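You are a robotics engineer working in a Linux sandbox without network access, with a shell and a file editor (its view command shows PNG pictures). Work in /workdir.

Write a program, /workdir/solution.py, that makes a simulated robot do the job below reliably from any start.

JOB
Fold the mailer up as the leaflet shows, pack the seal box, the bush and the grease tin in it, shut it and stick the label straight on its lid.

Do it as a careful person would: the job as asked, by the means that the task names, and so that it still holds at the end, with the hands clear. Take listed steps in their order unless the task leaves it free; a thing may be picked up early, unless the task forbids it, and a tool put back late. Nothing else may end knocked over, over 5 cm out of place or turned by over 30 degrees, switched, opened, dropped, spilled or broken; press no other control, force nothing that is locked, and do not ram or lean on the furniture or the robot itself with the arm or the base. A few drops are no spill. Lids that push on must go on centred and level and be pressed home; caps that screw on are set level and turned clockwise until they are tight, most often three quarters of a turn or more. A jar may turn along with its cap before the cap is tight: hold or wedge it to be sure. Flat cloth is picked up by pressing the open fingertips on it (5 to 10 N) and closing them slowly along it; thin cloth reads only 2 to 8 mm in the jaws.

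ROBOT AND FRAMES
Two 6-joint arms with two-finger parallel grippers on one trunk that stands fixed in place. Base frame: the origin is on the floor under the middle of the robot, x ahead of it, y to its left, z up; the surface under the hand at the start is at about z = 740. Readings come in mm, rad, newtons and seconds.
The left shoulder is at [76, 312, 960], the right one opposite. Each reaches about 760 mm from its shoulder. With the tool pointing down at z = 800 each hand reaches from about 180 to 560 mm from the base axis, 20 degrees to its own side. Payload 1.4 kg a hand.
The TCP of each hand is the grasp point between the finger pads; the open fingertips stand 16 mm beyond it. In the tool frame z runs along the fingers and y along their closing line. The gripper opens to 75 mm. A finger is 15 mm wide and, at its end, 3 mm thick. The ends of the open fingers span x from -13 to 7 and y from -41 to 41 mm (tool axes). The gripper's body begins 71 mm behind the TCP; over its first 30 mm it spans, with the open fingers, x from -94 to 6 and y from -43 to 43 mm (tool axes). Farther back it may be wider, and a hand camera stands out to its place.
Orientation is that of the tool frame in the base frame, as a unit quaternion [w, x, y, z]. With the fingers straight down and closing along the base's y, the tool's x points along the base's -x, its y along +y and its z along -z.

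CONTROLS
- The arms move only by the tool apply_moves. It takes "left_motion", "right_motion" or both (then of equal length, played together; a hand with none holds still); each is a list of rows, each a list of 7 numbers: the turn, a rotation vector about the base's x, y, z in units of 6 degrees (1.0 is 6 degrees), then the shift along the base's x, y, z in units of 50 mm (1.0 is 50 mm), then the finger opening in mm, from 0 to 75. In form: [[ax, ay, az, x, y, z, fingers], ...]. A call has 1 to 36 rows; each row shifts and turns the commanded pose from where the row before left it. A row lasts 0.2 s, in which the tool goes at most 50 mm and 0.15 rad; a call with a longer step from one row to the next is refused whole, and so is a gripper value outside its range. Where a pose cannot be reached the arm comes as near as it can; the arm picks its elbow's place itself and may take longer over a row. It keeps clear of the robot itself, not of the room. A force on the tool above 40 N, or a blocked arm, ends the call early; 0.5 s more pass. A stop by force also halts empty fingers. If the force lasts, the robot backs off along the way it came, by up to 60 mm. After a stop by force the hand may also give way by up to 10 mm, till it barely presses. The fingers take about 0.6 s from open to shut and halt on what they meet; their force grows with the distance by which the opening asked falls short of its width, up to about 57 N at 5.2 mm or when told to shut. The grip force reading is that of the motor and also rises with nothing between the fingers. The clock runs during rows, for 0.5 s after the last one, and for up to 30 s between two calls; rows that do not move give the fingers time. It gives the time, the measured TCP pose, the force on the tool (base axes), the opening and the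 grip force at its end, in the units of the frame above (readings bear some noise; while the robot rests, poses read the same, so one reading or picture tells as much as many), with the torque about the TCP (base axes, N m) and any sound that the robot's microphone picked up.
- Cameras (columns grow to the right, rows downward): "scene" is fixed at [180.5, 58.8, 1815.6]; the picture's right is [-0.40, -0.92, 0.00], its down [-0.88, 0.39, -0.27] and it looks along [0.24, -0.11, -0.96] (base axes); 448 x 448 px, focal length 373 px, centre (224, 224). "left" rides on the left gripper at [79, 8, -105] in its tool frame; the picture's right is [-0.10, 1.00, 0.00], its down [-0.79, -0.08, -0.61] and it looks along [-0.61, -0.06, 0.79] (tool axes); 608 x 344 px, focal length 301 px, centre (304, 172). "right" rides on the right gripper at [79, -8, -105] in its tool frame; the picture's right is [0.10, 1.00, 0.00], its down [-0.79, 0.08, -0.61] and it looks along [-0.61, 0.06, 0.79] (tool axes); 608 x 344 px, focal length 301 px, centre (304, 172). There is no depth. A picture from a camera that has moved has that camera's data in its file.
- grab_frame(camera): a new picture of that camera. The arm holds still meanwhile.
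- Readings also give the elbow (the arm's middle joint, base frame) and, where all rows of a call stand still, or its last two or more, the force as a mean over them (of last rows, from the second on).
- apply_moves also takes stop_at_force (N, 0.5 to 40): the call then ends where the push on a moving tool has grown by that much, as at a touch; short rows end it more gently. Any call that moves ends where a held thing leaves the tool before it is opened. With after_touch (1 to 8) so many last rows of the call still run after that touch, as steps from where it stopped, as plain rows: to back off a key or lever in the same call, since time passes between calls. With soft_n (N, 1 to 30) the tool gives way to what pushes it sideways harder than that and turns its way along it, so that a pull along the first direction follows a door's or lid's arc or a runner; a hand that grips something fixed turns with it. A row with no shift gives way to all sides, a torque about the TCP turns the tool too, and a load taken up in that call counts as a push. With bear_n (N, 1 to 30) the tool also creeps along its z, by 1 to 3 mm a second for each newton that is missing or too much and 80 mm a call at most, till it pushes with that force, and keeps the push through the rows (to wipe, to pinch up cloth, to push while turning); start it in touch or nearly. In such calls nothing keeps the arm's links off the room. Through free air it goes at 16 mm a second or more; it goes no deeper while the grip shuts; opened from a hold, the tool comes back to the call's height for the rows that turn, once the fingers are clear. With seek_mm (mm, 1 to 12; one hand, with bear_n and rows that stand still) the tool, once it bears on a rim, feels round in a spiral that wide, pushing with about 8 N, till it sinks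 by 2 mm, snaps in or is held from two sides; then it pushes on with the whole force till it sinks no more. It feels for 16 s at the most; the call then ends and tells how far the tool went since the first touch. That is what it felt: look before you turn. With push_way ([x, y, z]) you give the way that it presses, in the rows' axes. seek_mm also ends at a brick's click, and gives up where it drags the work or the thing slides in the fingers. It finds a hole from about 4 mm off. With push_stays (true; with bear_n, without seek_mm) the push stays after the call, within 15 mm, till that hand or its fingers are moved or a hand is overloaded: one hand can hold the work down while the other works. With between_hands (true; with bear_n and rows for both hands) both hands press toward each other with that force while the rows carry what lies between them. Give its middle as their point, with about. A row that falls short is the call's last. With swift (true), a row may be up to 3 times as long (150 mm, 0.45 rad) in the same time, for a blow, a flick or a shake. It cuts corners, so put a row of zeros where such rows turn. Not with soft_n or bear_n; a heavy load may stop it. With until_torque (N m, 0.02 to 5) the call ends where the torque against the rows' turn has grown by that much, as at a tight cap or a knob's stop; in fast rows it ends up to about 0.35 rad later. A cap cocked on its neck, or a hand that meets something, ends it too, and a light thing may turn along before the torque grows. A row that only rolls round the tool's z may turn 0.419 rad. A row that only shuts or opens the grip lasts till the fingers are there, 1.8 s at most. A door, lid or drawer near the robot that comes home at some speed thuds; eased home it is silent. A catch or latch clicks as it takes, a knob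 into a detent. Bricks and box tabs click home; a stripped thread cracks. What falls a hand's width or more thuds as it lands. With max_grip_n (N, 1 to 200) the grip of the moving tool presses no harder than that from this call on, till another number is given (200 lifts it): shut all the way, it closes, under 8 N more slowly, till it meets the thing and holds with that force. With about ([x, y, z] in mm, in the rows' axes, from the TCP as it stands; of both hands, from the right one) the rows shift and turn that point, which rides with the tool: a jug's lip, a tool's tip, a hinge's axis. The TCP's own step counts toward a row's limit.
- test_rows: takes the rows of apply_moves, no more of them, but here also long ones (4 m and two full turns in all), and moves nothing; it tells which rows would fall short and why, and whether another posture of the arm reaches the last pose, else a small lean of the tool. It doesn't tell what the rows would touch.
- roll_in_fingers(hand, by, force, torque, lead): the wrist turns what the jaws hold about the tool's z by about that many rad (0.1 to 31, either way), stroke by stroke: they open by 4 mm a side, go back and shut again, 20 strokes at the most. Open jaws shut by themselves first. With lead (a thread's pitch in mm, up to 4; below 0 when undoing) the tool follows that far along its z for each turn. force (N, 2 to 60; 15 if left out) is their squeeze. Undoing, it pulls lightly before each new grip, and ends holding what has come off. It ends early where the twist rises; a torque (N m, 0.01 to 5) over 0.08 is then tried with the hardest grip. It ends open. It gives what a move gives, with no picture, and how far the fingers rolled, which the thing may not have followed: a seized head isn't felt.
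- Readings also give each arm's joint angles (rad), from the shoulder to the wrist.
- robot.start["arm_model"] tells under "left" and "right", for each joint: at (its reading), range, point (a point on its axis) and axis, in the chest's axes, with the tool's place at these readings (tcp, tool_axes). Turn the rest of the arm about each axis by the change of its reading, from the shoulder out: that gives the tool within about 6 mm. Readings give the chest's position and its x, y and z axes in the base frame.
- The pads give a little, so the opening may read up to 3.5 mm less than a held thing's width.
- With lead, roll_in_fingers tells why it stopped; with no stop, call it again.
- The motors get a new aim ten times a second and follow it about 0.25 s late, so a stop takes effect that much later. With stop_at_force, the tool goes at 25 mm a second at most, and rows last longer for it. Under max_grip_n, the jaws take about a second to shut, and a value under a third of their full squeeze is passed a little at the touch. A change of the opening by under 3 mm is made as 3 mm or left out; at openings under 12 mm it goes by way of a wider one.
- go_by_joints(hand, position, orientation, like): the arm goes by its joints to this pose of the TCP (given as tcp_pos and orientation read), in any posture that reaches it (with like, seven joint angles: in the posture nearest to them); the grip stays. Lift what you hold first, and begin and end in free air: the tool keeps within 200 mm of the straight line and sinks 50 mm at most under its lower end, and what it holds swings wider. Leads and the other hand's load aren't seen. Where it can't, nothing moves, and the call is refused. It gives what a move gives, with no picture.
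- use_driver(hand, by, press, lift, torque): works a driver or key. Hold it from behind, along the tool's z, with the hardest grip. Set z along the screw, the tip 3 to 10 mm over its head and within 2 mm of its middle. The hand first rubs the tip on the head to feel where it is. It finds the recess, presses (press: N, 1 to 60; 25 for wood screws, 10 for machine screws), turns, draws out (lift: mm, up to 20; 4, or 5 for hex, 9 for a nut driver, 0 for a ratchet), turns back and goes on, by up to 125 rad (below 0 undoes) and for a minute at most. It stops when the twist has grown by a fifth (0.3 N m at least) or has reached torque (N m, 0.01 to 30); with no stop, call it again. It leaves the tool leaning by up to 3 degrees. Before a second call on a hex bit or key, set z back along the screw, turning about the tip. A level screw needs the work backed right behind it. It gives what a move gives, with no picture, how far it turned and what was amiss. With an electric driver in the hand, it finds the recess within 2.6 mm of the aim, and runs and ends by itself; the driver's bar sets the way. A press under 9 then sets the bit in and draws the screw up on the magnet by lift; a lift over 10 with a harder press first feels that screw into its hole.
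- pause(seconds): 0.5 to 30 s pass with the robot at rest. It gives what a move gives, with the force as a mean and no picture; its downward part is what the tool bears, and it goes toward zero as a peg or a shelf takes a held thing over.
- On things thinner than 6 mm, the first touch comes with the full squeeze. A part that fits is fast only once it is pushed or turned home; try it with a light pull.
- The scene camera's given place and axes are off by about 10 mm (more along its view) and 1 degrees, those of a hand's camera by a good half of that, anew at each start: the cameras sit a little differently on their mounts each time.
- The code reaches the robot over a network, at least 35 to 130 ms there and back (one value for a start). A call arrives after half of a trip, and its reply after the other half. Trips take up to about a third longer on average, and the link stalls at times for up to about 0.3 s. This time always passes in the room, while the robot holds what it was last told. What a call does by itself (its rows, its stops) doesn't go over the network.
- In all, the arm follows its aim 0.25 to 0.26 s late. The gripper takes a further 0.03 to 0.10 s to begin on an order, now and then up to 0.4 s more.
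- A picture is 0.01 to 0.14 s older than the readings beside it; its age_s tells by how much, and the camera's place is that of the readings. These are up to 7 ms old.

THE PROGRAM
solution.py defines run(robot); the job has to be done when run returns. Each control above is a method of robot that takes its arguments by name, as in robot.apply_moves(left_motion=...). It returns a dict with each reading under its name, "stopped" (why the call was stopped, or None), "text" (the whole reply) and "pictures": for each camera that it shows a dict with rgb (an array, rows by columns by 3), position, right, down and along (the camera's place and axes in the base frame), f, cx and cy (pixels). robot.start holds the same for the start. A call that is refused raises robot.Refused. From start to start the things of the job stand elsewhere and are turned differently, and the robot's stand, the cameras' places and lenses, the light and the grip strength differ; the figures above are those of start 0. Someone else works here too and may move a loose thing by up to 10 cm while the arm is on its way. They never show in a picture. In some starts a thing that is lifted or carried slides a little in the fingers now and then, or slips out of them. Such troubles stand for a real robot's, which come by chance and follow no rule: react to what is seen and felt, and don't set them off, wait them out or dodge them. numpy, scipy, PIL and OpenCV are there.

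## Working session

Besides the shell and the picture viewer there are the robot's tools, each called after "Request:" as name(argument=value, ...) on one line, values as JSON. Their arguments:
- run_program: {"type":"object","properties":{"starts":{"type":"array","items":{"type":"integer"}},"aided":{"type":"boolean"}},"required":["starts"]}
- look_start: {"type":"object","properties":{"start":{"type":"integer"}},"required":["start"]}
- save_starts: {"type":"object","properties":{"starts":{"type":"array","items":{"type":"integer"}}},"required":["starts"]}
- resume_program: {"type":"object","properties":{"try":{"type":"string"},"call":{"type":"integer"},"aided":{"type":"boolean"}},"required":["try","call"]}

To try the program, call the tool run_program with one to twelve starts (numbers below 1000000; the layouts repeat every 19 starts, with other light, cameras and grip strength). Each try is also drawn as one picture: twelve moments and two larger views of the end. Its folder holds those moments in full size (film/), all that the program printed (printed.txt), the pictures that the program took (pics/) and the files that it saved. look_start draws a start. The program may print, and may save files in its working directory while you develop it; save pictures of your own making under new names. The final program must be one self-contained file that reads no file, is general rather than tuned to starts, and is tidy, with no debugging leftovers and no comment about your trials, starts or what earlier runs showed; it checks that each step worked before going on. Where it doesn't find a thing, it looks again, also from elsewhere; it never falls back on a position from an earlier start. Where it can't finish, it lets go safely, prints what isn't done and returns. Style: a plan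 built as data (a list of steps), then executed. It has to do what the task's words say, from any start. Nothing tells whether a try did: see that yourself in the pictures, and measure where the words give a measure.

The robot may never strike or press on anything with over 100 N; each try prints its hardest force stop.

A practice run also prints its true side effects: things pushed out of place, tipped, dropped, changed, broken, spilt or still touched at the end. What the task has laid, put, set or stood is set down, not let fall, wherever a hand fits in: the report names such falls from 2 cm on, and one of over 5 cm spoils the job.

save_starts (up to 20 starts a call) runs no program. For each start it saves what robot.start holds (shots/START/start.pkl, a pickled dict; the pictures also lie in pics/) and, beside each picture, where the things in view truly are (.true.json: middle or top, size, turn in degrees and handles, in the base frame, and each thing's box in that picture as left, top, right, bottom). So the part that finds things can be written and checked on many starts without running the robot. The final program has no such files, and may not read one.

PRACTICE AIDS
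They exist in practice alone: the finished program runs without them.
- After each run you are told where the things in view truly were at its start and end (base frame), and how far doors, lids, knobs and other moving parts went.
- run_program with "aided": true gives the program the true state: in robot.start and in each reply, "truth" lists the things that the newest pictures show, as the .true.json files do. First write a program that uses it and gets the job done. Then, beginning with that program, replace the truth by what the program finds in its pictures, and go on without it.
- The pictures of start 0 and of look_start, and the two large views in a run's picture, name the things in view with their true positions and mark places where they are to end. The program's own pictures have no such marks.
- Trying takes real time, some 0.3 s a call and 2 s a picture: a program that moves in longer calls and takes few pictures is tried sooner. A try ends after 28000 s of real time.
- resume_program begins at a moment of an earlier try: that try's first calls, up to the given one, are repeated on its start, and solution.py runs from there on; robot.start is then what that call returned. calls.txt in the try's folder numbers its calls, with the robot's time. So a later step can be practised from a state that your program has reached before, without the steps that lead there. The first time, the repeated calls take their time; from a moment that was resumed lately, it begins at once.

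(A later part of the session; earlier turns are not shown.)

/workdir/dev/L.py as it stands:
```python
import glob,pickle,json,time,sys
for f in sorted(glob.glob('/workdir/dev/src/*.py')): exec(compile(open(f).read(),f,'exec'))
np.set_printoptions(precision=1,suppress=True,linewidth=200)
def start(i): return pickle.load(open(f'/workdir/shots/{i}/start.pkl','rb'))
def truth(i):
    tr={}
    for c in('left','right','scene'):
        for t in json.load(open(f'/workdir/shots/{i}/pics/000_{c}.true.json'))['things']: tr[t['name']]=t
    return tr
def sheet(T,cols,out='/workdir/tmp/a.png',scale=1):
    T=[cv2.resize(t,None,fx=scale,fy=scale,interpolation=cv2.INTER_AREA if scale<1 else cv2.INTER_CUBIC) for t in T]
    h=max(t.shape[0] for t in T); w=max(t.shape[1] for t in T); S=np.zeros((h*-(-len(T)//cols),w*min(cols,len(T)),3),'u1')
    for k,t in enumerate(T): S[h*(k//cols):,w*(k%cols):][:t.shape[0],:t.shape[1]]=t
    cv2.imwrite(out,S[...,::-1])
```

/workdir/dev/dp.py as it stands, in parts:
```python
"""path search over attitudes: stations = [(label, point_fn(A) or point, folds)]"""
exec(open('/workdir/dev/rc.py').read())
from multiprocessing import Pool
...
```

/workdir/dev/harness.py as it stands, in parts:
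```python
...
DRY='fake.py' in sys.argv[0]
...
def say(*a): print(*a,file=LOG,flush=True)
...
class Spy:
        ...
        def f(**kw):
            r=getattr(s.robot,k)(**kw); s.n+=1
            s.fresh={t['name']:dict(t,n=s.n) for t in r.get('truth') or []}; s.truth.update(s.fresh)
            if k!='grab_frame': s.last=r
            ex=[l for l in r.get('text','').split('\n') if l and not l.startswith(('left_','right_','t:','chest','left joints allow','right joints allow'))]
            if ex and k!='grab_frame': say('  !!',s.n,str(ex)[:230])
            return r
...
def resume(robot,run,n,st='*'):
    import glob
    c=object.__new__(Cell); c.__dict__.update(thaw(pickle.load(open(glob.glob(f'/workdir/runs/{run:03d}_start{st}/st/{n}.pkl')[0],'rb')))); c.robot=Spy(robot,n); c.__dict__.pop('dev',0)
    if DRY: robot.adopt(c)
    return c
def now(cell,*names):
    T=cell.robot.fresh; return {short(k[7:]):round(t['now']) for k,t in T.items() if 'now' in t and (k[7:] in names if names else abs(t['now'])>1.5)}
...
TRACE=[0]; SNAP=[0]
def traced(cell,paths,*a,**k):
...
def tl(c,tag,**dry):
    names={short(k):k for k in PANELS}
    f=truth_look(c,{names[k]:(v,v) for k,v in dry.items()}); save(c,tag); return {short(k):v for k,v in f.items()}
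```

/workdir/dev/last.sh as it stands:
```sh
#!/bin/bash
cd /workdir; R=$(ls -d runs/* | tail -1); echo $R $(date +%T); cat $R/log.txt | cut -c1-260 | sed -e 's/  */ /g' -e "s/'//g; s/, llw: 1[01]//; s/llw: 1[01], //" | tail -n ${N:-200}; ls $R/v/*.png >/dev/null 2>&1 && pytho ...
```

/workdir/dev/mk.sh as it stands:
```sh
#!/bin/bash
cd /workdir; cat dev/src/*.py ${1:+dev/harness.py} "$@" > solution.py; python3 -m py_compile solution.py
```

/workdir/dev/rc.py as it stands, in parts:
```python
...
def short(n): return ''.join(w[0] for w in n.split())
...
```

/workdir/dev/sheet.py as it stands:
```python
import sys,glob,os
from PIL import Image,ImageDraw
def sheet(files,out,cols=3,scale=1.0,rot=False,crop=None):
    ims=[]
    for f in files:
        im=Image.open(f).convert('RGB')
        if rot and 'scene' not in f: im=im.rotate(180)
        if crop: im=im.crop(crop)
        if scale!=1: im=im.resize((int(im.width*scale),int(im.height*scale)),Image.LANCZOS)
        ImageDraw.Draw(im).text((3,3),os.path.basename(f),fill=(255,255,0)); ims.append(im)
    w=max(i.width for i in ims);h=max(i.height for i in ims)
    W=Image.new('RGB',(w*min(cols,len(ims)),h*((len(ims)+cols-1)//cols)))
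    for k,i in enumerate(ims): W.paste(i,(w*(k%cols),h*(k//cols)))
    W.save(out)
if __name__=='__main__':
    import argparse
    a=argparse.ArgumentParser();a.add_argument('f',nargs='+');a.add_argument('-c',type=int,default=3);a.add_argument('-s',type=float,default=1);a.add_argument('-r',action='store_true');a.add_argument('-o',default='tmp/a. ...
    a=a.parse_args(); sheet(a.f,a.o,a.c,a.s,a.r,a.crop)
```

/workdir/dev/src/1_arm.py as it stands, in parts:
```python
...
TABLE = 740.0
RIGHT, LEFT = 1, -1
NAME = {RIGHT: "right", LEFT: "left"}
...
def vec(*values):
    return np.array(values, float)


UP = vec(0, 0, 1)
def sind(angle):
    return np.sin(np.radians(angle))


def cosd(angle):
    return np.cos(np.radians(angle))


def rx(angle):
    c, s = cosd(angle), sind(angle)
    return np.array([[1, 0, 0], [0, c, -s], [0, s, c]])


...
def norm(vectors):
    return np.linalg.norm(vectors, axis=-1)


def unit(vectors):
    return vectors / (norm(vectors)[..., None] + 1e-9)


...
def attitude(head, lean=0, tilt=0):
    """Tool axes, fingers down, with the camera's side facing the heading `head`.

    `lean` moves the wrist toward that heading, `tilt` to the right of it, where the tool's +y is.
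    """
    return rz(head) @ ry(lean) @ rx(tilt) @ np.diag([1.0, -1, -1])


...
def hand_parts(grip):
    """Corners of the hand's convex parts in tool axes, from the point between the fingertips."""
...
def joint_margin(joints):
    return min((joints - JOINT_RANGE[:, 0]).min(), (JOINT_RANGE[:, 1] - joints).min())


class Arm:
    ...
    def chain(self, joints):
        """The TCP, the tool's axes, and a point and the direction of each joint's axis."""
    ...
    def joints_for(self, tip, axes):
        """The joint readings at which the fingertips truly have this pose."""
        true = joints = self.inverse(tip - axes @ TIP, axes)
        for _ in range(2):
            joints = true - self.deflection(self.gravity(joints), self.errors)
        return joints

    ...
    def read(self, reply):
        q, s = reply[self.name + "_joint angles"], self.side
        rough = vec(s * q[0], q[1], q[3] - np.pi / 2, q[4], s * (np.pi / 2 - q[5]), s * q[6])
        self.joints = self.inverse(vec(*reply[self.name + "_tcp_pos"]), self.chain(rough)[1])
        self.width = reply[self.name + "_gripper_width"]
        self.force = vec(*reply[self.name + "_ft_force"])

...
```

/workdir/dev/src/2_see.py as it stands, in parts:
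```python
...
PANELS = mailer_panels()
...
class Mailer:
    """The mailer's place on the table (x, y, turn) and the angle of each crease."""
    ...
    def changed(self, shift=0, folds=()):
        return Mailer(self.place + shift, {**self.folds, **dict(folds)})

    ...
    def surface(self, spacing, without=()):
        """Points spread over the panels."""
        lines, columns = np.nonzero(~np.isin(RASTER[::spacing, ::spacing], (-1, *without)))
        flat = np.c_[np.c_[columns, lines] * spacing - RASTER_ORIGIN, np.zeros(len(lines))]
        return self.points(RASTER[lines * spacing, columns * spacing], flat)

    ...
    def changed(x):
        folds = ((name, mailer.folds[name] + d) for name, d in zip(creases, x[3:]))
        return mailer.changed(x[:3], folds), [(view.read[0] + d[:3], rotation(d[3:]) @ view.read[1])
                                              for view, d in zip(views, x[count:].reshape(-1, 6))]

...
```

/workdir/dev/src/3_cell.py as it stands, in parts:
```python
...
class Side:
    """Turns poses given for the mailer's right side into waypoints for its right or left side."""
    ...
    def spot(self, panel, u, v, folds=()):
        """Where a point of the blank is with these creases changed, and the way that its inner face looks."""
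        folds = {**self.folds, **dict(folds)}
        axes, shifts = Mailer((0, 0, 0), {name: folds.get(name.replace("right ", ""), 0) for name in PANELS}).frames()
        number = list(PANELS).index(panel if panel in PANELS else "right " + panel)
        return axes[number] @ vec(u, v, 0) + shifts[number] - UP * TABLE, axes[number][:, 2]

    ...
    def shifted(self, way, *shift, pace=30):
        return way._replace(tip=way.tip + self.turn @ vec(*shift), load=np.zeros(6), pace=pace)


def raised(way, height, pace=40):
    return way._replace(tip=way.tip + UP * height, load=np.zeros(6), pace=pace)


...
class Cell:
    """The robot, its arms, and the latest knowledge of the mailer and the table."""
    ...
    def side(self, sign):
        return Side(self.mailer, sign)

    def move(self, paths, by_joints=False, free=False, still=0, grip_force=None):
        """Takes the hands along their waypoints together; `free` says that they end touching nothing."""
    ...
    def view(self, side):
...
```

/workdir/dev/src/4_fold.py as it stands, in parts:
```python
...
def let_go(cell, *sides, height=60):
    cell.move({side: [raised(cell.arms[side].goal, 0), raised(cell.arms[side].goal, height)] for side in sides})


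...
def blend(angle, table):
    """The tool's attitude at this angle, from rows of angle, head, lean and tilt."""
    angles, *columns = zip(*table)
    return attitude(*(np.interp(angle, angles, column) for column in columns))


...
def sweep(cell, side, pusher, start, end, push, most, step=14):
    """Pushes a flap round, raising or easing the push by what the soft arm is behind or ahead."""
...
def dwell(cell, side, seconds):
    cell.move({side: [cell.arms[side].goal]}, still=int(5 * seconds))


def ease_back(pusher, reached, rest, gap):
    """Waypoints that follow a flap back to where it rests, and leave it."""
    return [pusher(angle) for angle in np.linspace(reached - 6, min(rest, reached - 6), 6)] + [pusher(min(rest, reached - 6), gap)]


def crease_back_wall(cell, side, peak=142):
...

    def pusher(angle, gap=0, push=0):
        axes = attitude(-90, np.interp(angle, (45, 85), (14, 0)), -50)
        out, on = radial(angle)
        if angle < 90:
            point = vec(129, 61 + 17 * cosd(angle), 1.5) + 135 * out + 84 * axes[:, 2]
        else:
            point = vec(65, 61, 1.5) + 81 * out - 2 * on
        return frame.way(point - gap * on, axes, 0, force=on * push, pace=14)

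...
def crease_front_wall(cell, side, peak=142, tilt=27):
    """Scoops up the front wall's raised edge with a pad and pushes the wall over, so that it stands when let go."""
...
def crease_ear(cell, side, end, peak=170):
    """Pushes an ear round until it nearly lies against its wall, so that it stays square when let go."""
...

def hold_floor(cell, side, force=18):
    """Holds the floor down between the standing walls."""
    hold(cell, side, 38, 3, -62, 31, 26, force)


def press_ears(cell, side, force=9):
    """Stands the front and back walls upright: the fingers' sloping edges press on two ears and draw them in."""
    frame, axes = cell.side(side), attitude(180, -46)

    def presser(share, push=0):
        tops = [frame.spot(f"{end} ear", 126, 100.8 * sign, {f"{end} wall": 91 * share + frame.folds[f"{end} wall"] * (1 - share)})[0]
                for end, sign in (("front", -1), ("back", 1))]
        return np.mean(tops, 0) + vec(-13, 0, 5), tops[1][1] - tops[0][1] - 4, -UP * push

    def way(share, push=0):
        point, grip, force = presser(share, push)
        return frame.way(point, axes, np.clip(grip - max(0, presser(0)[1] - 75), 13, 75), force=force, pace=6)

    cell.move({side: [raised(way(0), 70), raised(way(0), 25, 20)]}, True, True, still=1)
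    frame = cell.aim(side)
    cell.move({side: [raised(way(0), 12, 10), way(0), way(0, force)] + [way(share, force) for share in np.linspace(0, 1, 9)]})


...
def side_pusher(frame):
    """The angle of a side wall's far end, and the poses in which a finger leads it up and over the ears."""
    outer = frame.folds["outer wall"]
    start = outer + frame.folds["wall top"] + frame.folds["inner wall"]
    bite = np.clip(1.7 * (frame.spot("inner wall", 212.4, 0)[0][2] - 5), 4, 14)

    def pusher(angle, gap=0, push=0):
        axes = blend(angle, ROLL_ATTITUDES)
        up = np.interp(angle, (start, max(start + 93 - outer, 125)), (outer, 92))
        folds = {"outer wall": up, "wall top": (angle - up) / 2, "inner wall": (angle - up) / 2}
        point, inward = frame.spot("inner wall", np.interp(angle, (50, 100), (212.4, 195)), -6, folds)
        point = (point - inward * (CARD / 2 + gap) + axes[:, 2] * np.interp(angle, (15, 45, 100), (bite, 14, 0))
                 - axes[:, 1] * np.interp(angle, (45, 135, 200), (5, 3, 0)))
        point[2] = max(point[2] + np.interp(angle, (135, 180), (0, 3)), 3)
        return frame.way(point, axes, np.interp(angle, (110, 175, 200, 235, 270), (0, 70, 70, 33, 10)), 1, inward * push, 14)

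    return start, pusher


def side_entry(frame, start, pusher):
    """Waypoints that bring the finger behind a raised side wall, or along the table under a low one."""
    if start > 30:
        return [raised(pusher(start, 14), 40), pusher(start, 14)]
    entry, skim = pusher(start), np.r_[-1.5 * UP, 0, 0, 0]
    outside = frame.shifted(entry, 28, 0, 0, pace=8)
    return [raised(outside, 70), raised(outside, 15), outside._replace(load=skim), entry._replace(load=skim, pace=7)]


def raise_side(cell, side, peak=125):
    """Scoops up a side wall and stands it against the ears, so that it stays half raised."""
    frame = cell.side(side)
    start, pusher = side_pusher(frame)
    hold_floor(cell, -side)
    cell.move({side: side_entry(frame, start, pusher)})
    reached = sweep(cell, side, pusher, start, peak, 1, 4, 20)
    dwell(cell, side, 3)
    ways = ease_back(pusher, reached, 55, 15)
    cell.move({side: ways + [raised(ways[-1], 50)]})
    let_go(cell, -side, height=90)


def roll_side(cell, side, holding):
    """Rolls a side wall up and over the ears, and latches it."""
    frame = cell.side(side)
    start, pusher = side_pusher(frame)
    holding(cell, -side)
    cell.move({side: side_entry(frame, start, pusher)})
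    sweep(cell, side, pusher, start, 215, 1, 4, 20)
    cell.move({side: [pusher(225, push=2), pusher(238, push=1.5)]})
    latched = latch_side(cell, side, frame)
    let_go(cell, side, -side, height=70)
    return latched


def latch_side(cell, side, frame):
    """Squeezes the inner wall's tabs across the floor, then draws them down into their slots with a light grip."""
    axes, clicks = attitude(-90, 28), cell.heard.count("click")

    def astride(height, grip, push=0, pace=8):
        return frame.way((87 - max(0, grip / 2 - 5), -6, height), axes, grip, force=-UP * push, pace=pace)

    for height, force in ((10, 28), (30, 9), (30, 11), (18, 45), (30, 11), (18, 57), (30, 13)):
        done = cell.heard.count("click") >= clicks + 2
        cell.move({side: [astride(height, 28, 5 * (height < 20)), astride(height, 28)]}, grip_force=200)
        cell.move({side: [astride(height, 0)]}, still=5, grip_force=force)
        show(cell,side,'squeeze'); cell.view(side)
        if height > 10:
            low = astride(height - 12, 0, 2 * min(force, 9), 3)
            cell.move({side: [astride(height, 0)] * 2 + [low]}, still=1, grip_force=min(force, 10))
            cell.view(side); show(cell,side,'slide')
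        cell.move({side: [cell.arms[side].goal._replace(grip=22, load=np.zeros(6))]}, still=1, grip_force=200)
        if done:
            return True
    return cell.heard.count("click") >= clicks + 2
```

```bash
cd /workdir; python3 - <<'E'
s=open('dev/src/4_fold.py').read()
s=s.replace('''    bite = np.clip(1.7 * (frame.spot("inner wall", 212.4, 0)[0][2] - 5), 4, 14)

    def pusher(angle, gap=0, push=0):
        axes = blend(angle, ROLL''','''
    def pusher(angle, gap=0, push=0):
        axes = blend(angle, ROLL''')
s=s.replace("np.interp(angle, (15, 45, 100), (bite, 14, 0))","np.interp(angle, (45, 100), (14, 0))")
s=s.replace("    return start, pusher\n","    return max(start, 8), pusher\n")
i=s.index('def side_entry('); j=s.index('def roll_side(')
s=s[:i]+'''def slip_under(cell, side, entry):
    """One hand tips the mailer back by its front wall while the other slides a finger under a side wall."""
    frame, hinge = cell.side(-side), vec(0, 54, 0)
    point, axes = frame.spot("front wall", 24, -90)[0], rx(90 - frame.folds["front wall"]) @ attitude(0, 20)

    def grasp(tilt, grip):
        return frame.way(hinge + rx(-tilt) @ (point - hinge), rx(-tilt) @ axes, grip, pace=12)

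    above = grasp(0, 46)._replace(tip=grasp(0, 46).tip - 55 * grasp(0, 46).axes[:, 2], pace=40)
    outside, skim = cell.side(side).shifted(entry, 32, 0, 0, pace=8), np.r_[-1.5 * UP, 0, 0, 0]
    cell.move({-side: [above, grasp(0, 46)], side: [raised(outside, 70), raised(outside, 15)]})
    cell.move({-side: [grasp(0, 0)]}, still=5, grip_force=12)
    cell.move({-side: [grasp(8, 0), grasp(16, 0)]})
    cell.move({side: [outside._replace(load=skim), entry._replace(load=skim, pace=7)]})
    cell.view(side)
    cell.move({-side: [grasp(8, 0), grasp(1, 0)]})
    cell.move({-side: [grasp(1, 46)] * 4 + [above]}, grip_force=200)


def raise_side(cell, side, peak=125):
    """Stands a side wall against the ears, so that it stays half raised."""
    start, pusher = side_pusher(cell.side(side))
    slip_under(cell, side, pusher(start))
    hold_floor(cell, -side)
    reached = sweep(cell, side, pusher, start, peak, 1, 4, 20)
    dwell(cell, side, 3)
    ways = ease_back(pusher, reached, 55, 15)
    cell.move({side: ways + [raised(ways[-1], 50)]})
    let_go(cell, -side, height=90)


'''+s[j:]
s=s.replace("    cell.move({side: side_entry(frame, start, pusher)})\n    sweep","    cell.move({side: [raised(pusher(start, 14), 40), pusher(start, 14)]})\n    sweep")
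open('dev/src/4_fold.py','w').write(s)
E
cat > dev/x4.py <<'E'
@guard
def run(robot):
    c=resume(robot,52,170,5); c.mailer.folds['front wall']=10.6
    TRACE[0]=99; crease_front_wall(c,RIGHT); TRACE[0]=0; f=tl(c,'front',fw=78)
    if f['rfe']>20 or 15<f['fw']<62: return
    if f['fw']<15: c.mailer.folds['front wall']=78
    for s in(RIGHT,LEFT):
        for e in('back','front'):
            crease_ear(c,s,e); c.mailer.folds[e+' wall']=62; f=tl(c,'ear',**{NAME[s][0]+e[0]+'e':95,e[0]+'w':62})
    for s,h in((RIGHT,press_ears),(LEFT,hold_floor)):
        k=NAME[s][0]; raise_side(c,s); f=tl(c,'raised',**{k+'ow':50,k+'iw':8})
        if f[k+'ow']<35: return
        say('latched',roll_side(c,s,h)); c.mailer.folds.update({'front wall':87,'back wall':87}); f=tl(c,'rolled',fw=87,bw=88,**{k+'ow':90,k+'iw':90,k+'wt':90})
        if f[k+'ow']<85: return
E
dev/mk.sh dev/x4.py && python3 dev/fake.py 5 2>&1 | grep -a -v '^   [0-9]' | grep -a -A60 'ear$' | tail -n +28 | cut -c1-200
```

```text
   latch_side:1116/roll_side:1097 {'r finger rfe': (-4, '3/8')}
   latch_side:1118/roll_side:1097 {'r finger rfe': (-2, '1/6'), 'r finger row': (-1, '6/6')}
   latch_side:1116/roll_side:1097 {'r finger rfe': (-3, '8/8')}
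   latch_side:1118/roll_side:1097 {'r finger rfe': (-2, '1/6')}
latched False
== call 307 t=257 rolled
   slip_under:1070/raise_side:1080 {'r finger fw': (-1, '1/4'), 'r body tf': (3, '4/4')}
   slip_under:1073/raise_side:1080 {'r body tf': (6, '1/4'), 'r finger fw': (-1, '4/4')}
   hold:831/hold_floor:1016 {'r body tf': (-2, '10/20'), 'r body l': (-2, '20/20')}
   let_go:835/raise_side:1086 {'r body l': (-2, '7/9'), 'r body tf': (-2, '9/9')}
== call 325 t=291 raised
   hold:831/hold_floor:1016 {'r body tf': (-2, '6/16'), 'r body l': (-2, '16/16')}
   sweep:918/roll_side:1095 {'l finger liw': (-2, '2/5')}
   sweep:918/roll_side:1095 {'hands rf+r': (14, '2/2')}
   sweep:918/roll_side:1095 {'hands rf+r': (13, '1/2'), 'hands rbody': (14, '2/2')}
   roll_side:1096/run:1241 {'l body llw': (4, '1/2'), 'hands rmotor': (5, '2/2')}
   latch_side:1111/roll_side:1097 {'l body llw': (4, '1/5'), 'hands lmotor': (4, '1/5'), 'hands rmotor': (6, '3/5')}
   latch_side:1112/roll_side:1097 {'l body llw': (5, '1/2'), 'hands rmotor': (10, '1/2'), 'l finger lfe': (-4, '2/2'), 'hands lmotor': (13, '2/2')}
   latch_side:1118/roll_side:1097 {'l finger low': (-2, '1/1'), 'l body llw': (5, '1/1'), 'hands lmotor': (13, '1/1')}
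   latch_side:1111/roll_side:1097 {'l body llw': (4, '3/4'), 'hands lmotor': (7, '2/4'), 'hands rmotor': (6, '4/4')}
   latch_side:1112/roll_side:1097 {'l body llw': (4, '1/2'), 'hands rmotor': (10, '1/2'), 'l finger lfe': (-3, '2/2')}
   latch_side:1116/roll_side:1097 {'l finger lfe': (-4, '6/8'), 'l body llw': (4, '7/8'), 'hands rmotor': (13, '1/8'), 'hands lmotor': (10, '7/8')}
   latch_side:1118/roll_side:1097 {'l finger lfe': (-2, '1/6'), 'l body llw': (4, '1/6'), 'hands lmotor': (11, '6/6')}
   latch_side:1111/roll_side:1097 {'l body llw': (4, '1/3'), 'hands lmotor': (7, '1/3'), 'hands rmotor': (6, '3/3')}
   latch_side:1112/roll_side:1097 {'l body llw': (4, '1/2'), 'hands rmotor': (10, '1/2'), 'l finger lfe': (-3, '2/2')}
   latch_side:1116/roll_side:1097 {'l finger lfe': (-4, '6/8'), 'l body llw': (4, '7/8'), 'hands rmotor': (13, '1/8'), 'hands lmotor': (10, '7/8')}
   latch_side:1118/roll_side:1097 {'l finger lfe': (-2, '1/6'), 'l body llw': (4, '1/6'), 'hands lmotor': (11, '6/6')}
   latch_side:1111/roll_side:1097 {'l body llw': (4, '1/4'), 'hands lmotor': (5, '4/4')}
   latch_side:1112/roll_side:1097 {'l body llw': (4, '1/2'), 'hands lmotor': (8, '1/2'), 'l finger lfe': (-3, '2/2')}
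   latch_side:1116/roll_side:1097 {'l finger lfe': (-4, '3/8'), 'l body llw': (4, '7/8'), 'hands lmotor': (10, '3/8'), 'hands rmotor': (14, '8/8')}
   latch_side:1118/roll_side:1097 {'l finger lfe': (-2, '1/6'), 'l body llw': (5, '6/6'), 'hands rmotor': (14, '1/6'), 'l finger low': (-2, '6/6')}
   latch_side:1111/roll_side:1097 {'l body llw': (4, '2/5'), 'hands lmotor': (6, '3/5'), 'hands rmotor': (6, '5/5')}
   latch_side:1112/roll_side:1097 {'l body llw': (4, '1/2'), 'hands rmotor': (10, '1/2'), 'l finger lfe': (-3, '2/2')}
   latch_side:1116/roll_side:1097 {'l finger lfe': (-4, '6/8'), 'l body llw': (4, '7/8'), 'hands rmotor': (13, '1/8'), 'hands lmotor': (10, '7/8')}
   latch_side:1118/roll_side:1097 {'l finger lfe': (-2, '1/6'), 'l body llw': (4, '1/6'), 'hands lmotor': (11, '6/6')}
   latch_side:1111/roll_side:1097 {'l body llw': (4, '1/4'), 'hands lmotor': (5, '4/4')}
   latch_side:1112/roll_side:1097 {'l body llw': (4, '1/2'), 'hands lmotor': (8, '1/2'), 'l finger lfe': (-3, '2/2')}
   latch_side:1116/roll_side:1097 {'l finger lfe': (-4, '3/8'), 'l body llw': (4, '7/8'), 'hands lmotor': (10, '3/8'), 'hands rmotor': (14, '8/8')}
   latch_side:1118/roll_side:1097 {'l finger lfe': (-2, '1/6'), 'l body llw': (5, '6/6'), 'hands rmotor': (14, '1/6'), 'l finger low': (-2, '6/6')}
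   latch_side:1111/roll_side:1097 {'l body llw': (4, '2/5'), 'hands lmotor': (6, '3/5'), 'hands rmotor': (6, '5/5')}
   latch_side:1112/roll_side:1097 {'l body llw': (4, '1/2'), 'hands rmotor': (10, '1/2'), 'l finger lfe': (-3, '2/2')}
   latch_side:1116/roll_side:1097 {'l finger lfe': (-4, '6/8'), 'l body llw': (4, '7/8'), 'hands rmotor': (13, '1/8'), 'hands lmotor': (10, '7/8')}
   latch_side:1118/roll_side:1097 {'l finger lfe': (-2, '1/6'), 'l body llw': (4, '1/6'), 'hands lmotor': (11, '6/6')}
   let_go:835/roll_side:1098 {'r body l': (-2, '6/8'), 'l body llw': (4, '1/8'), 'hands lmotor': (11, '8/8'), 'r body tf': (-3, '8/8')}
```

```bash
cd /workdir; cat > dev/hs.py <<'E'
"""clearance of whole hands (with wrist links) against the mailer, the slab and the other hand"""
exec(open('/workdir/dev/rc.py').read())
from multiprocessing import Pool
def tube(a,b,r):
    d=unit(b-a); x=unit(np.cross(d,(.3,.5,.8))); y=np.cross(d,x); return np.array([e+r*(x*cosd(k)+y*sind(k)) for e in(a,b) for k in range(0,360,45)])
PN=['f+t','f+r','f-t','f-r','body','wrist','cam','motor','link','fore']
def solid(side,w):
    q=ARM[side].joints_for(w.tip,w.axes); _,R,P,D=ARM[side].chain(q)
    return [p@w.axes.T+w.tip for p in hand_parts(w.grip)]+[tube(P[4]-30*D[4],P[4]+88*D[4],32),tube(P[3],P[4],36),tube(P[2]+(P[3]-P[2])*.2,P[3],36)],joint_margin(q)
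def dense(parts): return np.concatenate([(p[:,None]+(p-p[:,None])*k)[np.triu_indices(len(p))].reshape(-1,3) for p in parts for k in(.25,.5,.75)])
def gaps(parts,P): return [(P@E[:,:3].T+E[:,3]).max(1) for E in(ConvexHull(p).equations for p in parts)]
def clearance(side,w,P,others=None,near=14,contact=None):
    S,m=solid(side,w); far=norm(P-(w.tip if contact is None else contact)); out=[]
    for n,d in zip(PN,gaps(S,P)): out.append(((d-1.3+np.maximum(0,45-far)*.3)[far>near].min()*(1.6 if n[0]=='f' and n!='fore' else 1),n))
    H=np.concatenate(S); out.append((np.maximum(H[:,0]-150,np.maximum(H[:,2]-893,840-H[:,2])).min(),'slab'))
    out.append((H[norm(H-w.tip)>60][:,2].min()-TABLE-3,'table'))
    if others is not None: out+=[(d.min(),'hand '+n) for n,d in zip(PN,gaps(S,others))]
    c=min(out); return round(c[0]),c[1],round(m,2)
def M(place=(412,-20,-90),**k):
    names={short(n):n for n in PANELS}; f={}
    for a,b in k.items():
        for n in ([names[a]] if a in names else [names['r'+a],names['l'+a]]): f[n]=b
    return Mailer(place).changed(folds=f)
E
cat > tmp/q.py <<'E'
exec(open('/workdir/dev/hs.py').read())
ms=[M(p,fw=87,bw=89,fe=90,be=90,row=90,rwt=90,riw=90,low=50,liw=8) for p in((412,-30,-90),(412,30,-90))]
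D=[]
for m in ms:
    st,pu=side_pusher(Side(m,LEFT)); O=dense(sum([solid(LEFT,w)[0] for w in [pu(a) for a in(100,140,180,215,238)]+[Side(m,LEFT).way((78,-6,z),attitude(-90,28),28) for z in(10,30,90)]],[]))
    P=m.surface(5); D.append((m,P[P[:,2]>746],O[::3]))
def job(a):
    u,v,h,l,g=a; return min((min(c,25)+10*min(j,.3)-u*.05,c,n,j) for m,P,O in D for c,n,j in[clearance(RIGHT,Side(m,RIGHT).way((u,v,2.6+7*sind(l)),attitude(h,l),g),P,O)])+(a,)
with Pool(2) as p: R=p.map(job,list(product((15,30,45),(-5,10,25),(-75,-60,-45,-30,-15),(25,32,39),(26,))))
for r in sorted(R,reverse=True)[:8]: print(r)
print(job((38,3,-62,31,26)))
E
time python3 tmp/q.py
```

```text
(3.25, 1, 'body', np.float64(1.03), (15, -5, -30, 32, 26))
(2.5, 1, 'body', np.float64(1.0), (30, -5, -30, 32, 26))
(1.5, 0, 'f+r', np.float64(0.95), (30, -5, -45, 32, 26))
(0.25, -2, 'body', np.float64(0.91), (15, 10, -45, 39, 26))
(-0.5, -2, 'hand motor', np.float64(0.9), (30, 10, -75, 39, 26))
(-0.5, -2, 'body', np.float64(0.87), (30, 10, -60, 39, 26))
(-0.75, -3, 'f+r', np.float64(0.9), (15, -5, -30, 39, 26))
(-0.75, -3, 'f+r', np.float64(0.89), (15, -5, -75, 39, 26))
(-2.9000000000000004, -4, 'body', np.float64(0.98), (38, 3, -62, 31, 26))
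real	0m2.001s
user	0m2.936s
sys	0m0.526s
```

```bash
cd /workdir; python3 - <<'E'
s=open('dev/src/4_fold.py').read()
i=s.index('def hold_floor('); j=s.index('def press_ears(')
s=s[:i]+'''def wall_grasp(frame, wall, grip=0, tilt=0, back=0, push=0):
    """The pose that holds the front wall at this angle, with the mailer tipped back by `tilt`."""
    hinge, axes = vec(0, 54, 0), rx(90 - wall - tilt) @ attitude(0, 33)
    point = hinge + rx(-tilt) @ (frame.spot("front wall", 40, -88, {"front wall": wall})[0] - hinge)
    return frame.way(point - back * axes[:, 2], axes, grip, force=-UP * push, pace=40 if back else 12)


def take_front_wall(cell, side):
    frame = cell.side(side)
    wall = frame.folds["front wall"]
    cell.move({side: [wall_grasp(frame, wall, 46, back=60), wall_grasp(frame, wall, 46)]})
    cell.move({side: [wall_grasp(frame, wall)]}, still=5, grip_force=15)


def hold_front_wall(cell, side):
    take_front_wall(cell, side)
    cell.move({side: [wall_grasp(cell.side(side), 87, push=14)]})


def free_front_wall(cell, side):
    frame = cell.side(side)
    cell.move({side: [wall_grasp(frame, 87, 46)] * 4 + [wall_grasp(frame, 87, 46, back=70)]}, grip_force=200)


'''+s[j:]
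i=s.index('def slip_under('); j=s.index('def latch_side(')
s=s[:i]+'''def raise_side(cell, side, peak=125):
    """Half raises a side wall: one hand tips the mailer back so that a finger of the other gets under it."""
    frame, holder = cell.side(side), cell.side(-side)
    start, pusher = side_pusher(frame)
    entry, skim, wall = pusher(start), np.r_[-1.5 * UP, 0, 0, 0], frame.folds["front wall"]
    outside = frame.shifted(entry, 32, 0, 0, pace=8)
    cell.move({side: [raised(outside, 70), raised(outside, 15)]})
    take_front_wall(cell, -side)
    cell.move({-side: [wall_grasp(holder, wall, tilt=tilt) for tilt in (8, 16)]})
    cell.move({side: [outside._replace(load=skim), entry._replace(load=skim, pace=7)]})
    cell.view(side)
    cell.move({-side: [wall_grasp(holder, wall, tilt=8), wall_grasp(holder, wall, push=8), wall_grasp(holder, 87, push=14)]})
    reached = sweep(cell, side, pusher, start, peak, 1, 4, 20)
    dwell(cell, side, 3)
    ways = ease_back(pusher, reached, 55, 15)
    cell.move({side: ways + [raised(ways[-1], 50)]})
    free_front_wall(cell, -side)


def roll_side(cell, side):
    """Rolls a half-raised side wall over the ears, and latches it."""
    frame, first = cell.side(side), cell.side(-side).folds["outer wall"] < 80
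    start, pusher = side_pusher(frame)
    (press_ears if first else hold_front_wall)(cell, -side)
    cell.move({side: [raised(pusher(start, 14), 40), pusher(start, 14)]})
    sweep(cell, side, pusher, start, 215, 1, 4, 20)
    cell.move({side: [pusher(225, push=2), pusher(238, push=1.5)]})
    latched = latch_side(cell, side, frame)
    let_go(cell, side, height=70)
    (let_go if first else free_front_wall)(cell, -side)
    return latched


'''+s[j:]
open('dev/src/4_fold.py','w').write(s)
E
sed -i 's/for s,h in((RIGHT,press_ears),(LEFT,hold_floor)):/for s in(RIGHT,LEFT):/; s/roll_side(c,s,h)/roll_side(c,s)/' dev/x4.py
dev/mk.sh dev/x4.py && python3 dev/fake.py 5 2>&1 | grep -a -v '^   [0-9]' | tac | sed '/ear$/q' | tac | grep -a -v "{'[lr] finger [lr][a-z]*': ([-0-9, '/]*)\(, '[lr] finger [lr][a-z]*': ([-0-9, '/]*)\)*}" | awk '!s[$1]++' | cut -c1-200
```

```text
== call 236 t=144 ear
   raise_side:1088/run:1247 {'l finger fw': (-3, '6/12')}
   free_front_wall:1035/raise_side:1093 {'l finger fw': (-3, '4/10')}
latched False
   raise_side:1085/run:1247 {'r finger fw': (-2, '1/5'), 'r body tf': (4, '2/5')}
   roll_side:1103/run:1249 {'l body llw': (4, '1/2')}
   latch_side:1119/roll_side:1104 {'l body llw': (4, '1/5')}
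   latch_side:1120/roll_side:1104 {'l body llw': (5, '1/2'), 'l finger lfe': (-4, '2/2')}
   latch_side:1126/roll_side:1104 {'l finger low': (-2, '1/1'), 'l body llw': (5, '1/1')}
   latch_side:1124/roll_side:1104 {'l finger lfe': (-4, '6/8'), 'l body llw': (4, '7/8')}
   let_go:835/roll_side:1105 {'l body llw': (4, '1/3')}
dry ok
```

Request:
resume_program(try="052_start5", call=170, aided=true)

```text
start 5: the program ran to its end; ended at 613 s after 172 calls; force stops 0; side effects: none; picture: runs/053_start5/film.png
truly, at the start (base frame, mm): mailer middle [440.0, -51.0, 741.0], turned -91.0 degrees; seal box middle [476.0, 268.0, 748.0], turned -32.0 degrees; mailer inside top [444.0, -51.0, 743.0], turned -91.0 degrees; bush middle [608.0, 206.0, 749.0], turned 171.0 degrees; grease tin middle [608.0, 294.0, 749.0], turned -75.0 degrees; label middle [626.0, -426.0, 815.0], turned -94.0 degrees; mailer front wall middle [357.0, -50.0, 741.0], turned to 0.0 degrees (shut 90.0, open 0.0); mailer right front ear middle [357.0, -161.0, 741.0], turned to -0.0 degrees (shut 90.0, open 0.0); mailer left front ear middle [359.0, 61.0, 741.0], turned to -0.0 degrees (shut 90.0, open 0.0); mailer right outer wall middle [439.0, -171.0, 741.0], turned to -0.0 degrees (shut 90.0, open 0.0); mailer right wall top middle [438.0, -204.0, 741.0], turned to 0.0 degrees (shut 90.0, open 0.0); mailer left outer wall middle [441.0, 70.0, 741.0], turned to -0.0 degrees (shut 90.0, open 0.0); mailer right inner wall middle [438.0, -236.0, 741.0], turned to 0.0 degrees (shut 90.0, open 0.0); mailer left wall top middle [442.0, 103.0, 741.0], turned to 0.0 degrees (shut 90.0, open 0.0); mailer back wall middle [524.0, -51.0, 741.0], turned to -0.0 degrees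 (shut 90.0, open 0.0); mailer right back ear middle [521.0, -163.0, 741.0], turned to 0.0 degrees (shut 90.0, open 0.0)
truly, at the end (base frame, mm): mailer middle [407.0, -22.0, 741.0], turned -94.0 degrees; seal box middle [476.0, 268.0, 748.0], turned -32.0 degrees; mailer inside top [411.0, -22.0, 743.0], turned -94.0 degrees; bush middle [608.0, 206.0, 749.0], turned 171.0 degrees; grease tin middle [608.0, 294.0, 749.0], turned -75.0 degrees; label middle [626.0, -426.0, 815.0], turned -94.0 degrees; mailer right lid wing middle [459.0, -126.0, 853.0], turned to 0.0 degrees (shut 90.0, open 0.0); mailer right wall top middle [401.0, -109.0, 801.0], turned to 80.3 degrees (shut 90.0, open 0.0); mailer left inner wall middle [418.0, 145.0, 798.0], turned to 1.3 degrees (shut 90.0, open 0.0); mailer left lid wing middle [468.0, 75.0, 854.0], turned to 10.5 degrees (shut 90.0, open 0.0); mailer tuck flap middle [469.0, -26.0, 931.0], turned to -0.2 degrees (shut 90.0, open 0.0); mailer left wall top middle [416.0, 119.0, 778.0], turned to 1.2 degrees (shut 90.0, open 0.0); mailer right outer wall middle [401.0, -113.0, 771.0], turned to 89.6 degrees (shut 90.0, open 0.0); mailer right inner wall middle [401.0, -105.0, 773.0], turned to 98.9 degrees (shut 90.0, open 0.0); mailer left front ear middle [382.0, 64.0, 770.0], turned to 97.2 degrees (shut 90.0, open 0.0); mailer lid middle [465.0, -26.0, 853.0], turned to -0.9 degrees (shut 90.0, open 0.0)
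truly, parts that move: mailer front wall turns from 90 (shut) to 0 (open) degrees: 0 at the start, 0 to 125.4 on the way, 90 at the end; mailer right front ear turns from 90 (shut) to 0 (open) degrees: -0 at the start, -0 to 167.4 on the way, 89.5 at the end; mailer left front ear turns from 90 (shut) to 0 (open) degrees: -0 at the start, -0 to 168.8 on the way, 97.2 at the end; mailer right outer wall turns from 90 (shut) to 0 (open) degrees: -0 at the start, -0.1 to 90.6 on the way, 89.6 at the end; mailer right wall top turns from 90 (shut) to 0 (open) degrees: 0 at the start, -0.2 to 91.7 on the way, 80.3 at the end; mailer left outer wall turns from 90 (shut) to 0 (open) degrees: -0 at the start, -0.1 to 67.8 on the way, 35.8 at the end; mailer right inner wall turns from 90 (shut) to 0 (open) degrees: 0 at the start, -0.6 to 109.6 on the way, 98.9 at the end; mailer left wall top turns from 90 (shut) to 0 (open) degrees: 0 at the start, 0 to 11.3 on the way, 1.2 at the end
```

```bash
cd /workdir; dev/last.sh 3 0.6 3 | cut -c1-190 | grep -a -v ' aim '
```

```text
runs/053_start5 01:16:56
 171 l at [-28 25 7] err [ -6.5 -10.8 -13.8] F [-1. 0.1 28.6] cmd [ 0. 0. -22.] w 36 {bw: 70, fw: 11}
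 172 r at [ 43 -95 10] err [-3.6 0.4 4.5] F [ 2.2 -5.2 0.7] cmd [-0. 2.8 2.5] w 30 {fw: 13, bw: 70}
 173 r at [ 43 -91 25] err [-3. 0.1 1.3] F [ 1.1 -3.1 -1.2] cmd [-0. 3. 2.5] w 30 {fw: 24, bw: 70}
 174 r at [ 43 -85 37] err [-2.7 -0.8 0.2] F [-0.4 -3. -3.9] cmd [-0. 3. 2.2] w 30 {fw: 36, bw: 70}
 175 r at [ 43 -76 44] err [-2.6 -2.3 0.3] F [-0. -3.4 -2.4] cmd [0. 3.3 2.1] w 30 {bw: 70, fw: 46}
 176 r at [ 43 -66 49] err [-2.5 1.6 4.5] F [ 3.4 -6.6 3.9] cmd [0. 4. 2.1] w 30 {bw: 70, fw: 62}
 177 r at [ 44 -53 53] err [-2.4 6.1 5.5] F [-0.4 -3.1 -0.7] cmd [-0. 4.1 1. ] w 30 {bw: 70, fw: 83}
 178 r at [ 44 -36 51] err [-3. 3.3 4.7] F [ 1.6 -4.8 2.5] cmd [ 0. 3.2 -0.4] w 30 {bw: 70, fw: 100}
 179 r at [ 44 -25 48] err [-2.6 3.2 4.1] F [ 1.2 -3.1 3.1] cmd [ 0. 2.8 -1.2] w 30 {bw: 70, fw: 116}
 180 r at [ 44 -15 43] err [-2.4 -1.9 6.1] F [ 5.5 -8.5 9.7] cmd [ 0. 2.4 -1.8] w 30 {bw: 70, fw: 122}
 181 r at [ 44 -11 40] err [-2.1 -3.7 7.6] F [ 6.2 -12.6 15.8] cmd [-0. 3. -2.8] w 30 {bw: 70, fw: 124}
 182 r at [ 44 -10 39] err [-2. -4.2 7.9] F [ 7.4 -11.6 18.2] cmd [ 0. 4. -4.] w 30 {bw: 70, fw: 125}
 183 r at [ 44 -10 39] err [-1.7 -3.6 7.4] F [ 6.1 -13.1 18.6] cmd [ 0. 5. -4.9] w 30 {bw: 70, fw: 125}
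 184 r at [ 44 -10 39] err [-1.7 -3.7 7.6] F [ 6.5 -13.3 17.8] cmd [-0. 4.9 -5. ] w 30 {bw: 70, fw: 125}
 186 r at [ 44 -10 39] err [-1.8 -3.6 7.5] F [ 5.3 -10.2 15.8] cmd [-0. 4.9 -5. ] w 30 {bw: 70, fw: 125}
 192 at [419. -24. -91.] {fw: 11, bw: 73, l: 2}
== call 192 t=353 front
 209 at [419. -24. -91.] {fw: 78, bw: 62, l: 2, rbe: 94}
== call 209 t=385 ear
 226 at [419. -24. -91.] {fw: 62, bw: 62, l: 2, rfe: 96, rbe: 94}
== call 226 t=414 ear
 243 at [419. -24. -91.] {fw: 62, bw: 62, l: 2, rfe: 95, rbe: 92, lbe: 94}
== call 243 t=446 ear
 260 at [419. -23. -91.] {fw: 62, bw: 62, l: 2, rfe: 94, rbe: 91, lfe: 97, lbe: 94}
== call 260 t=474 ear
 282 at [412. -14. -90.] {fw: 62, bw: 62, l: 2, rfe: 94, rbe: 91, row: 50, lfe: 92, lbe: 94}
== call 282 t=515 raised
 300 squeeze r at [87 -6 10] err [-7.6 -1.7 -1.1] F [-4.2 2.3 -0.6] cmd [0. 0. 0.] w 9 {rfe: 90, row: 90, riw: 109, lbe: 112, rwt: 71, lfe: 106, rbe: 90, llw: 9, bw: 91, fw: 87}
 304 squeeze r at [87 -6 30] err [-6.3 0.7 1. ] F [-0.9 0.2 -0.3] cmd [0. 0. 0.] w 10 {rfe: 90, riw: 110, row: 90, rwt: 69, lbe: 110, lfe: 105, rbe: 90, llw: 9, bw: 91, fw: 87}
 !! 306 [heard: click, click]
 307 slide r at [87 -6 18] err [ -3.4 -8.7 -16.1] F [-2.1 0.5 17.2] cmd [ 0. 0. -18.] w 9 {rfe: 90, row: 90, riw: 99, lbe: 109, lfe: 102, rwt: 81, rbe: 90, llw: 9, fw: 88, bw: 91}
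 310 squeeze r at [87 -6 30] err [-3.5 0.6 0.1] F [-0. 1. 0.2] cmd [0. 0. 0.] w 9 {rfe: 90, riw: 100, row: 90, rwt: 81, lbe: 108, lfe: 101, rbe: 90, llw: 9, fw: 88, bw: 91}
 313 slide r at [87 -6 18] err [-0.4 -6.5 1.2] F [-0.1 -4.9 30.2] cmd [ 0. 0. -18.] w 9 {rfe: 90, riw: 100, row: 90, rwt: 81, lbe: 108, lfe: 101, rbe: 90, llw: 9, fw: 88, bw: 91}
latched True
 320 at [416. -10. -90.] {fw: 87, bw: 87, rfe: 90, rbe: 90, row: 90, rwt: 80, riw: 99, lfe: 97, lbe: 94, llw: 9}
== call 320 t=573 rolled
 342 at [407. -22. -94.] {fw: 87, bw: 87, rfe: 90, rbe: 90, row: 90, rwt: 80, riw: 99, lfe: 97, lbe: 94}
== call 342 t=612 raised
```

```bash
cd /workdir; ls runs/053_start5/v/*.png | tail -22 | tr '\n' ' '; python3 dev/sheet.py -c 2 -s 0.9 -r runs/053_start5/v/26[5-9]_*.png runs/053_start5/v/32[4-9]_*.png runs/053_start5/v/34[01]_*.png; sed -n '321,340p' runs/053_start5/calls.txt | cut -c1-60 | tr '\n' ';'
```

```text
runs/053_start5/v/242_left.png runs/053_start5/v/243_scene.png runs/053_start5/v/258_right.png runs/053_start5/v/259_left.png runs/053_start5/v/260_scene.png runs/053_start5/v/266_right.png runs/053_start5/v/280_right.png runs/053_start5/v/281_left.png runs/053_start5/v/282_scene.png runs/053_start5/v/284_left.png runs/053_start5/v/301_right.png runs/053_start5/v/305_right.png runs/053_start5/v/307_right.png runs/053_start5/v/311_right.png runs/053_start5/v/313_right.png runs/053_start5/v/318_right.png runs/053_start5/v/319_left.png runs/053_start5/v/320_scene.png runs/053_start5/v/326_left.png runs/053_start5/v/340_right.png runs/053_start5/v/341_left.png runs/053_start5/v/342_scene.png 321 576.5 s apply_moves;322 579.5 s apply_moves;323 584.3 s apply_moves;324 586.0 s apply_moves;325 588.0 s apply_moves;326 588.1 s grab_frame;327 590.3 s apply_moves;328 591.8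 s apply_moves;329 593.2 s apply_moves;330 594.6 s apply_moves;331 596.0 s apply_moves;332 597.1 s apply_moves;333 598.1 s apply_moves;334 599.2 s apply_moves;335 600.2 s apply_moves;336 604.1 s apply_moves;337 607.1 s apply_moves;338 609.8 s apply_moves;339 612.4 s apply_moves;340 612.5 s grab_frame;
```

View /workdir/tmp/a.png

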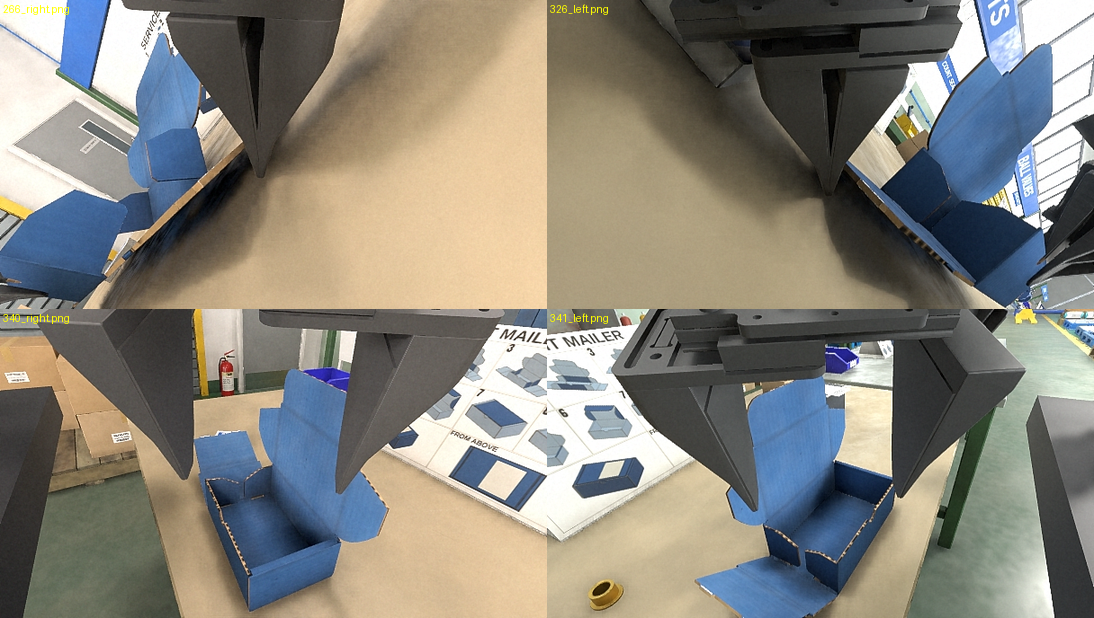

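```bash
cd /workdir; cat >> dev/harness.py <<'E'
def where(c,s,tag=''):
    c.view(s); m=c.robot.fresh.get('mailer')
    if m: p=vec(*m['centre'][:2],m['yaw'])+getattr(c,'off',0)-c.mailer.place; say('  ',c.robot.n,tag,'shift',(c.mailer.axes.T@np.r_[p[:2],0])[:2],round(p[2]),'z',m['centre'][2],'tilt',m['tilt'],now(c,*[k for k in PANELS if 'wall' in k]))
WHERE=[0]
def traced2(cell,paths,*a,**k):
    traced(cell,paths,*a,**k)
    if WHERE[0] and not DRY: where(cell,WHERE[0],''.join(NAME[s][0] for s in paths))
Cell.move=traced2
E
cat > dev/x4.py <<'E'
@guard
def run(robot):
    c=resume(robot,53,320,5); s=LEFT; c.mailer.folds['front wall']=85
    WHERE[0]=RIGHT; raise_side(c,s); WHERE[0]=0; c.mailer.folds['left outer wall']=45; f=tl(c,'raised')
E
dev/mk.sh dev/x4.py
```

```text
(no output)
```

Request:
resume_program(try="053_start5", call=320, aided=true)

```text
start 5: the program ran to its end; ended at 615 s after 39 calls; force stops 0; side effects: none; picture: runs/054_start5/film.png
truly, at the start (base frame, mm): mailer middle [440.0, -51.0, 741.0], turned -91.0 degrees; seal box middle [476.0, 268.0, 748.0], turned -32.0 degrees; mailer inside top [444.0, -51.0, 743.0], turned -91.0 degrees; bush middle [608.0, 206.0, 749.0], turned 171.0 degrees; grease tin middle [608.0, 294.0, 749.0], turned -75.0 degrees; label middle [626.0, -426.0, 815.0], turned -94.0 degrees; mailer front wall middle [357.0, -50.0, 741.0], turned to 0.0 degrees (shut 90.0, open 0.0); mailer right front ear middle [357.0, -161.0, 741.0], turned to -0.0 degrees (shut 90.0, open 0.0); mailer left front ear middle [359.0, 61.0, 741.0], turned to -0.0 degrees (shut 90.0, open 0.0); mailer right outer wall middle [439.0, -171.0, 741.0], turned to -0.0 degrees (shut 90.0, open 0.0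); mailer right wall top middle [438.0, -204.0, 741.0], turned to 0.0 degrees (shut 90.0, open 0.0); mailer left outer wall middle [441.0, 70.0, 741.0], turned to -0.0 degrees (shut 90.0, open 0.0); mailer right inner wall middle [438.0, -236.0, 741.0], turned to 0.0 degrees (shut 90.0, open 0.0); mailer left wall top middle [442.0, 103.0, 741.0], turned to 0.0 degrees (shut 90.0, open 0.0); mailer back wall middle [524.0, -51.0, 741.0], turned to -0.0 degrees (shut 90.0, open 0.0); mailer right back ear middle [521.0, -163.0, 741.0], turned to 0.0 degrees (shut 90.0, open 0.0)
truly, at the end (base frame, mm): mailer middle [417.0, -20.0, 741.0], turned -93.0 degrees; seal box middle [476.0, 268.0, 748.0], turned -32.0 degrees; mailer inside top [421.0, -21.0, 743.0], turned -93.0 degrees; bush middle [608.0, 206.0, 749.0], turned 171.0 degrees; grease tin middle [608.0, 294.0, 749.0], turned -75.0 degrees; label middle [626.0, -426.0, 815.0], turned -94.0 degrees; mailer right lid wing middle [470.0, -125.0, 853.0], turned to 0.0 degrees (shut 90.0, open 0.0); mailer right wall top middle [412.0, -108.0, 801.0], turned to 80.3 degrees (shut 90.0, open 0.0); mailer left inner wall middle [426.0, 146.0, 798.0], turned to 1.3 degrees (shut 90.0, open 0.0); mailer left lid wing middle [476.0, 77.0, 854.0], turned to 11.7 degrees (shut 90.0, open 0.0); mailer tuck flap middle [479.0, -24.0, 931.0], turned to -0.2 degrees (shut 90.0, open 0.0); mailer left wall top middle [425.0, 121.0, 778.0], turned to 1.3 degrees (shut 90.0, open 0.0); mailer right outer wall middle [412.0, -111.0, 771.0], turned to 89.6 degrees (shut 90.0, open 0.0); mailer right inner wall middle [412.0, -104.0, 773.0], turned to 98.9 degrees (shut 90.0, open 0.0); mailer left front ear middle [391.0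, 66.0, 770.0], turned to 97.3 degrees (shut 90.0, open 0.0); mailer lid middle [475.0, -24.0, 853.0], turned to -0.6 degrees (shut 90.0, open 0.0)
truly, parts that move: mailer front wall turns from 90 (shut) to 0 (open) degrees: 0 at the start, 0 to 125.4 on the way, 90.1 at the end; mailer right front ear turns from 90 (shut) to 0 (open) degrees: -0 at the start, -0 to 167.4 on the way, 89.5 at the end; mailer left front ear turns from 90 (shut) to 0 (open) degrees: -0 at the start, -0 to 168.8 on the way, 97.3 at the end; mailer right outer wall turns from 90 (shut) to 0 (open) degrees: -0 at the start, -0 to 90.6 on the way, 89.6 at the end; mailer right wall top turns from 90 (shut) to 0 (open) degrees: 0 at the start, 0 to 91.7 on the way, 80.3 at the end; mailer left outer wall turns from 90 (shut) to 0 (open) degrees: -0 at the start, -0 to 67.8 on the way, 35.9 at the end; mailer right inner wall turns from 90 (shut) to 0 (open) degrees: 0 at the start, -0.6 to 109.6 on the way, 98.9 at the end; mailer left wall top turns from 90 (shut) to 0 (open) degrees: 0 at the start, 0 to 11.9 on the way, 1.3 at the end
```

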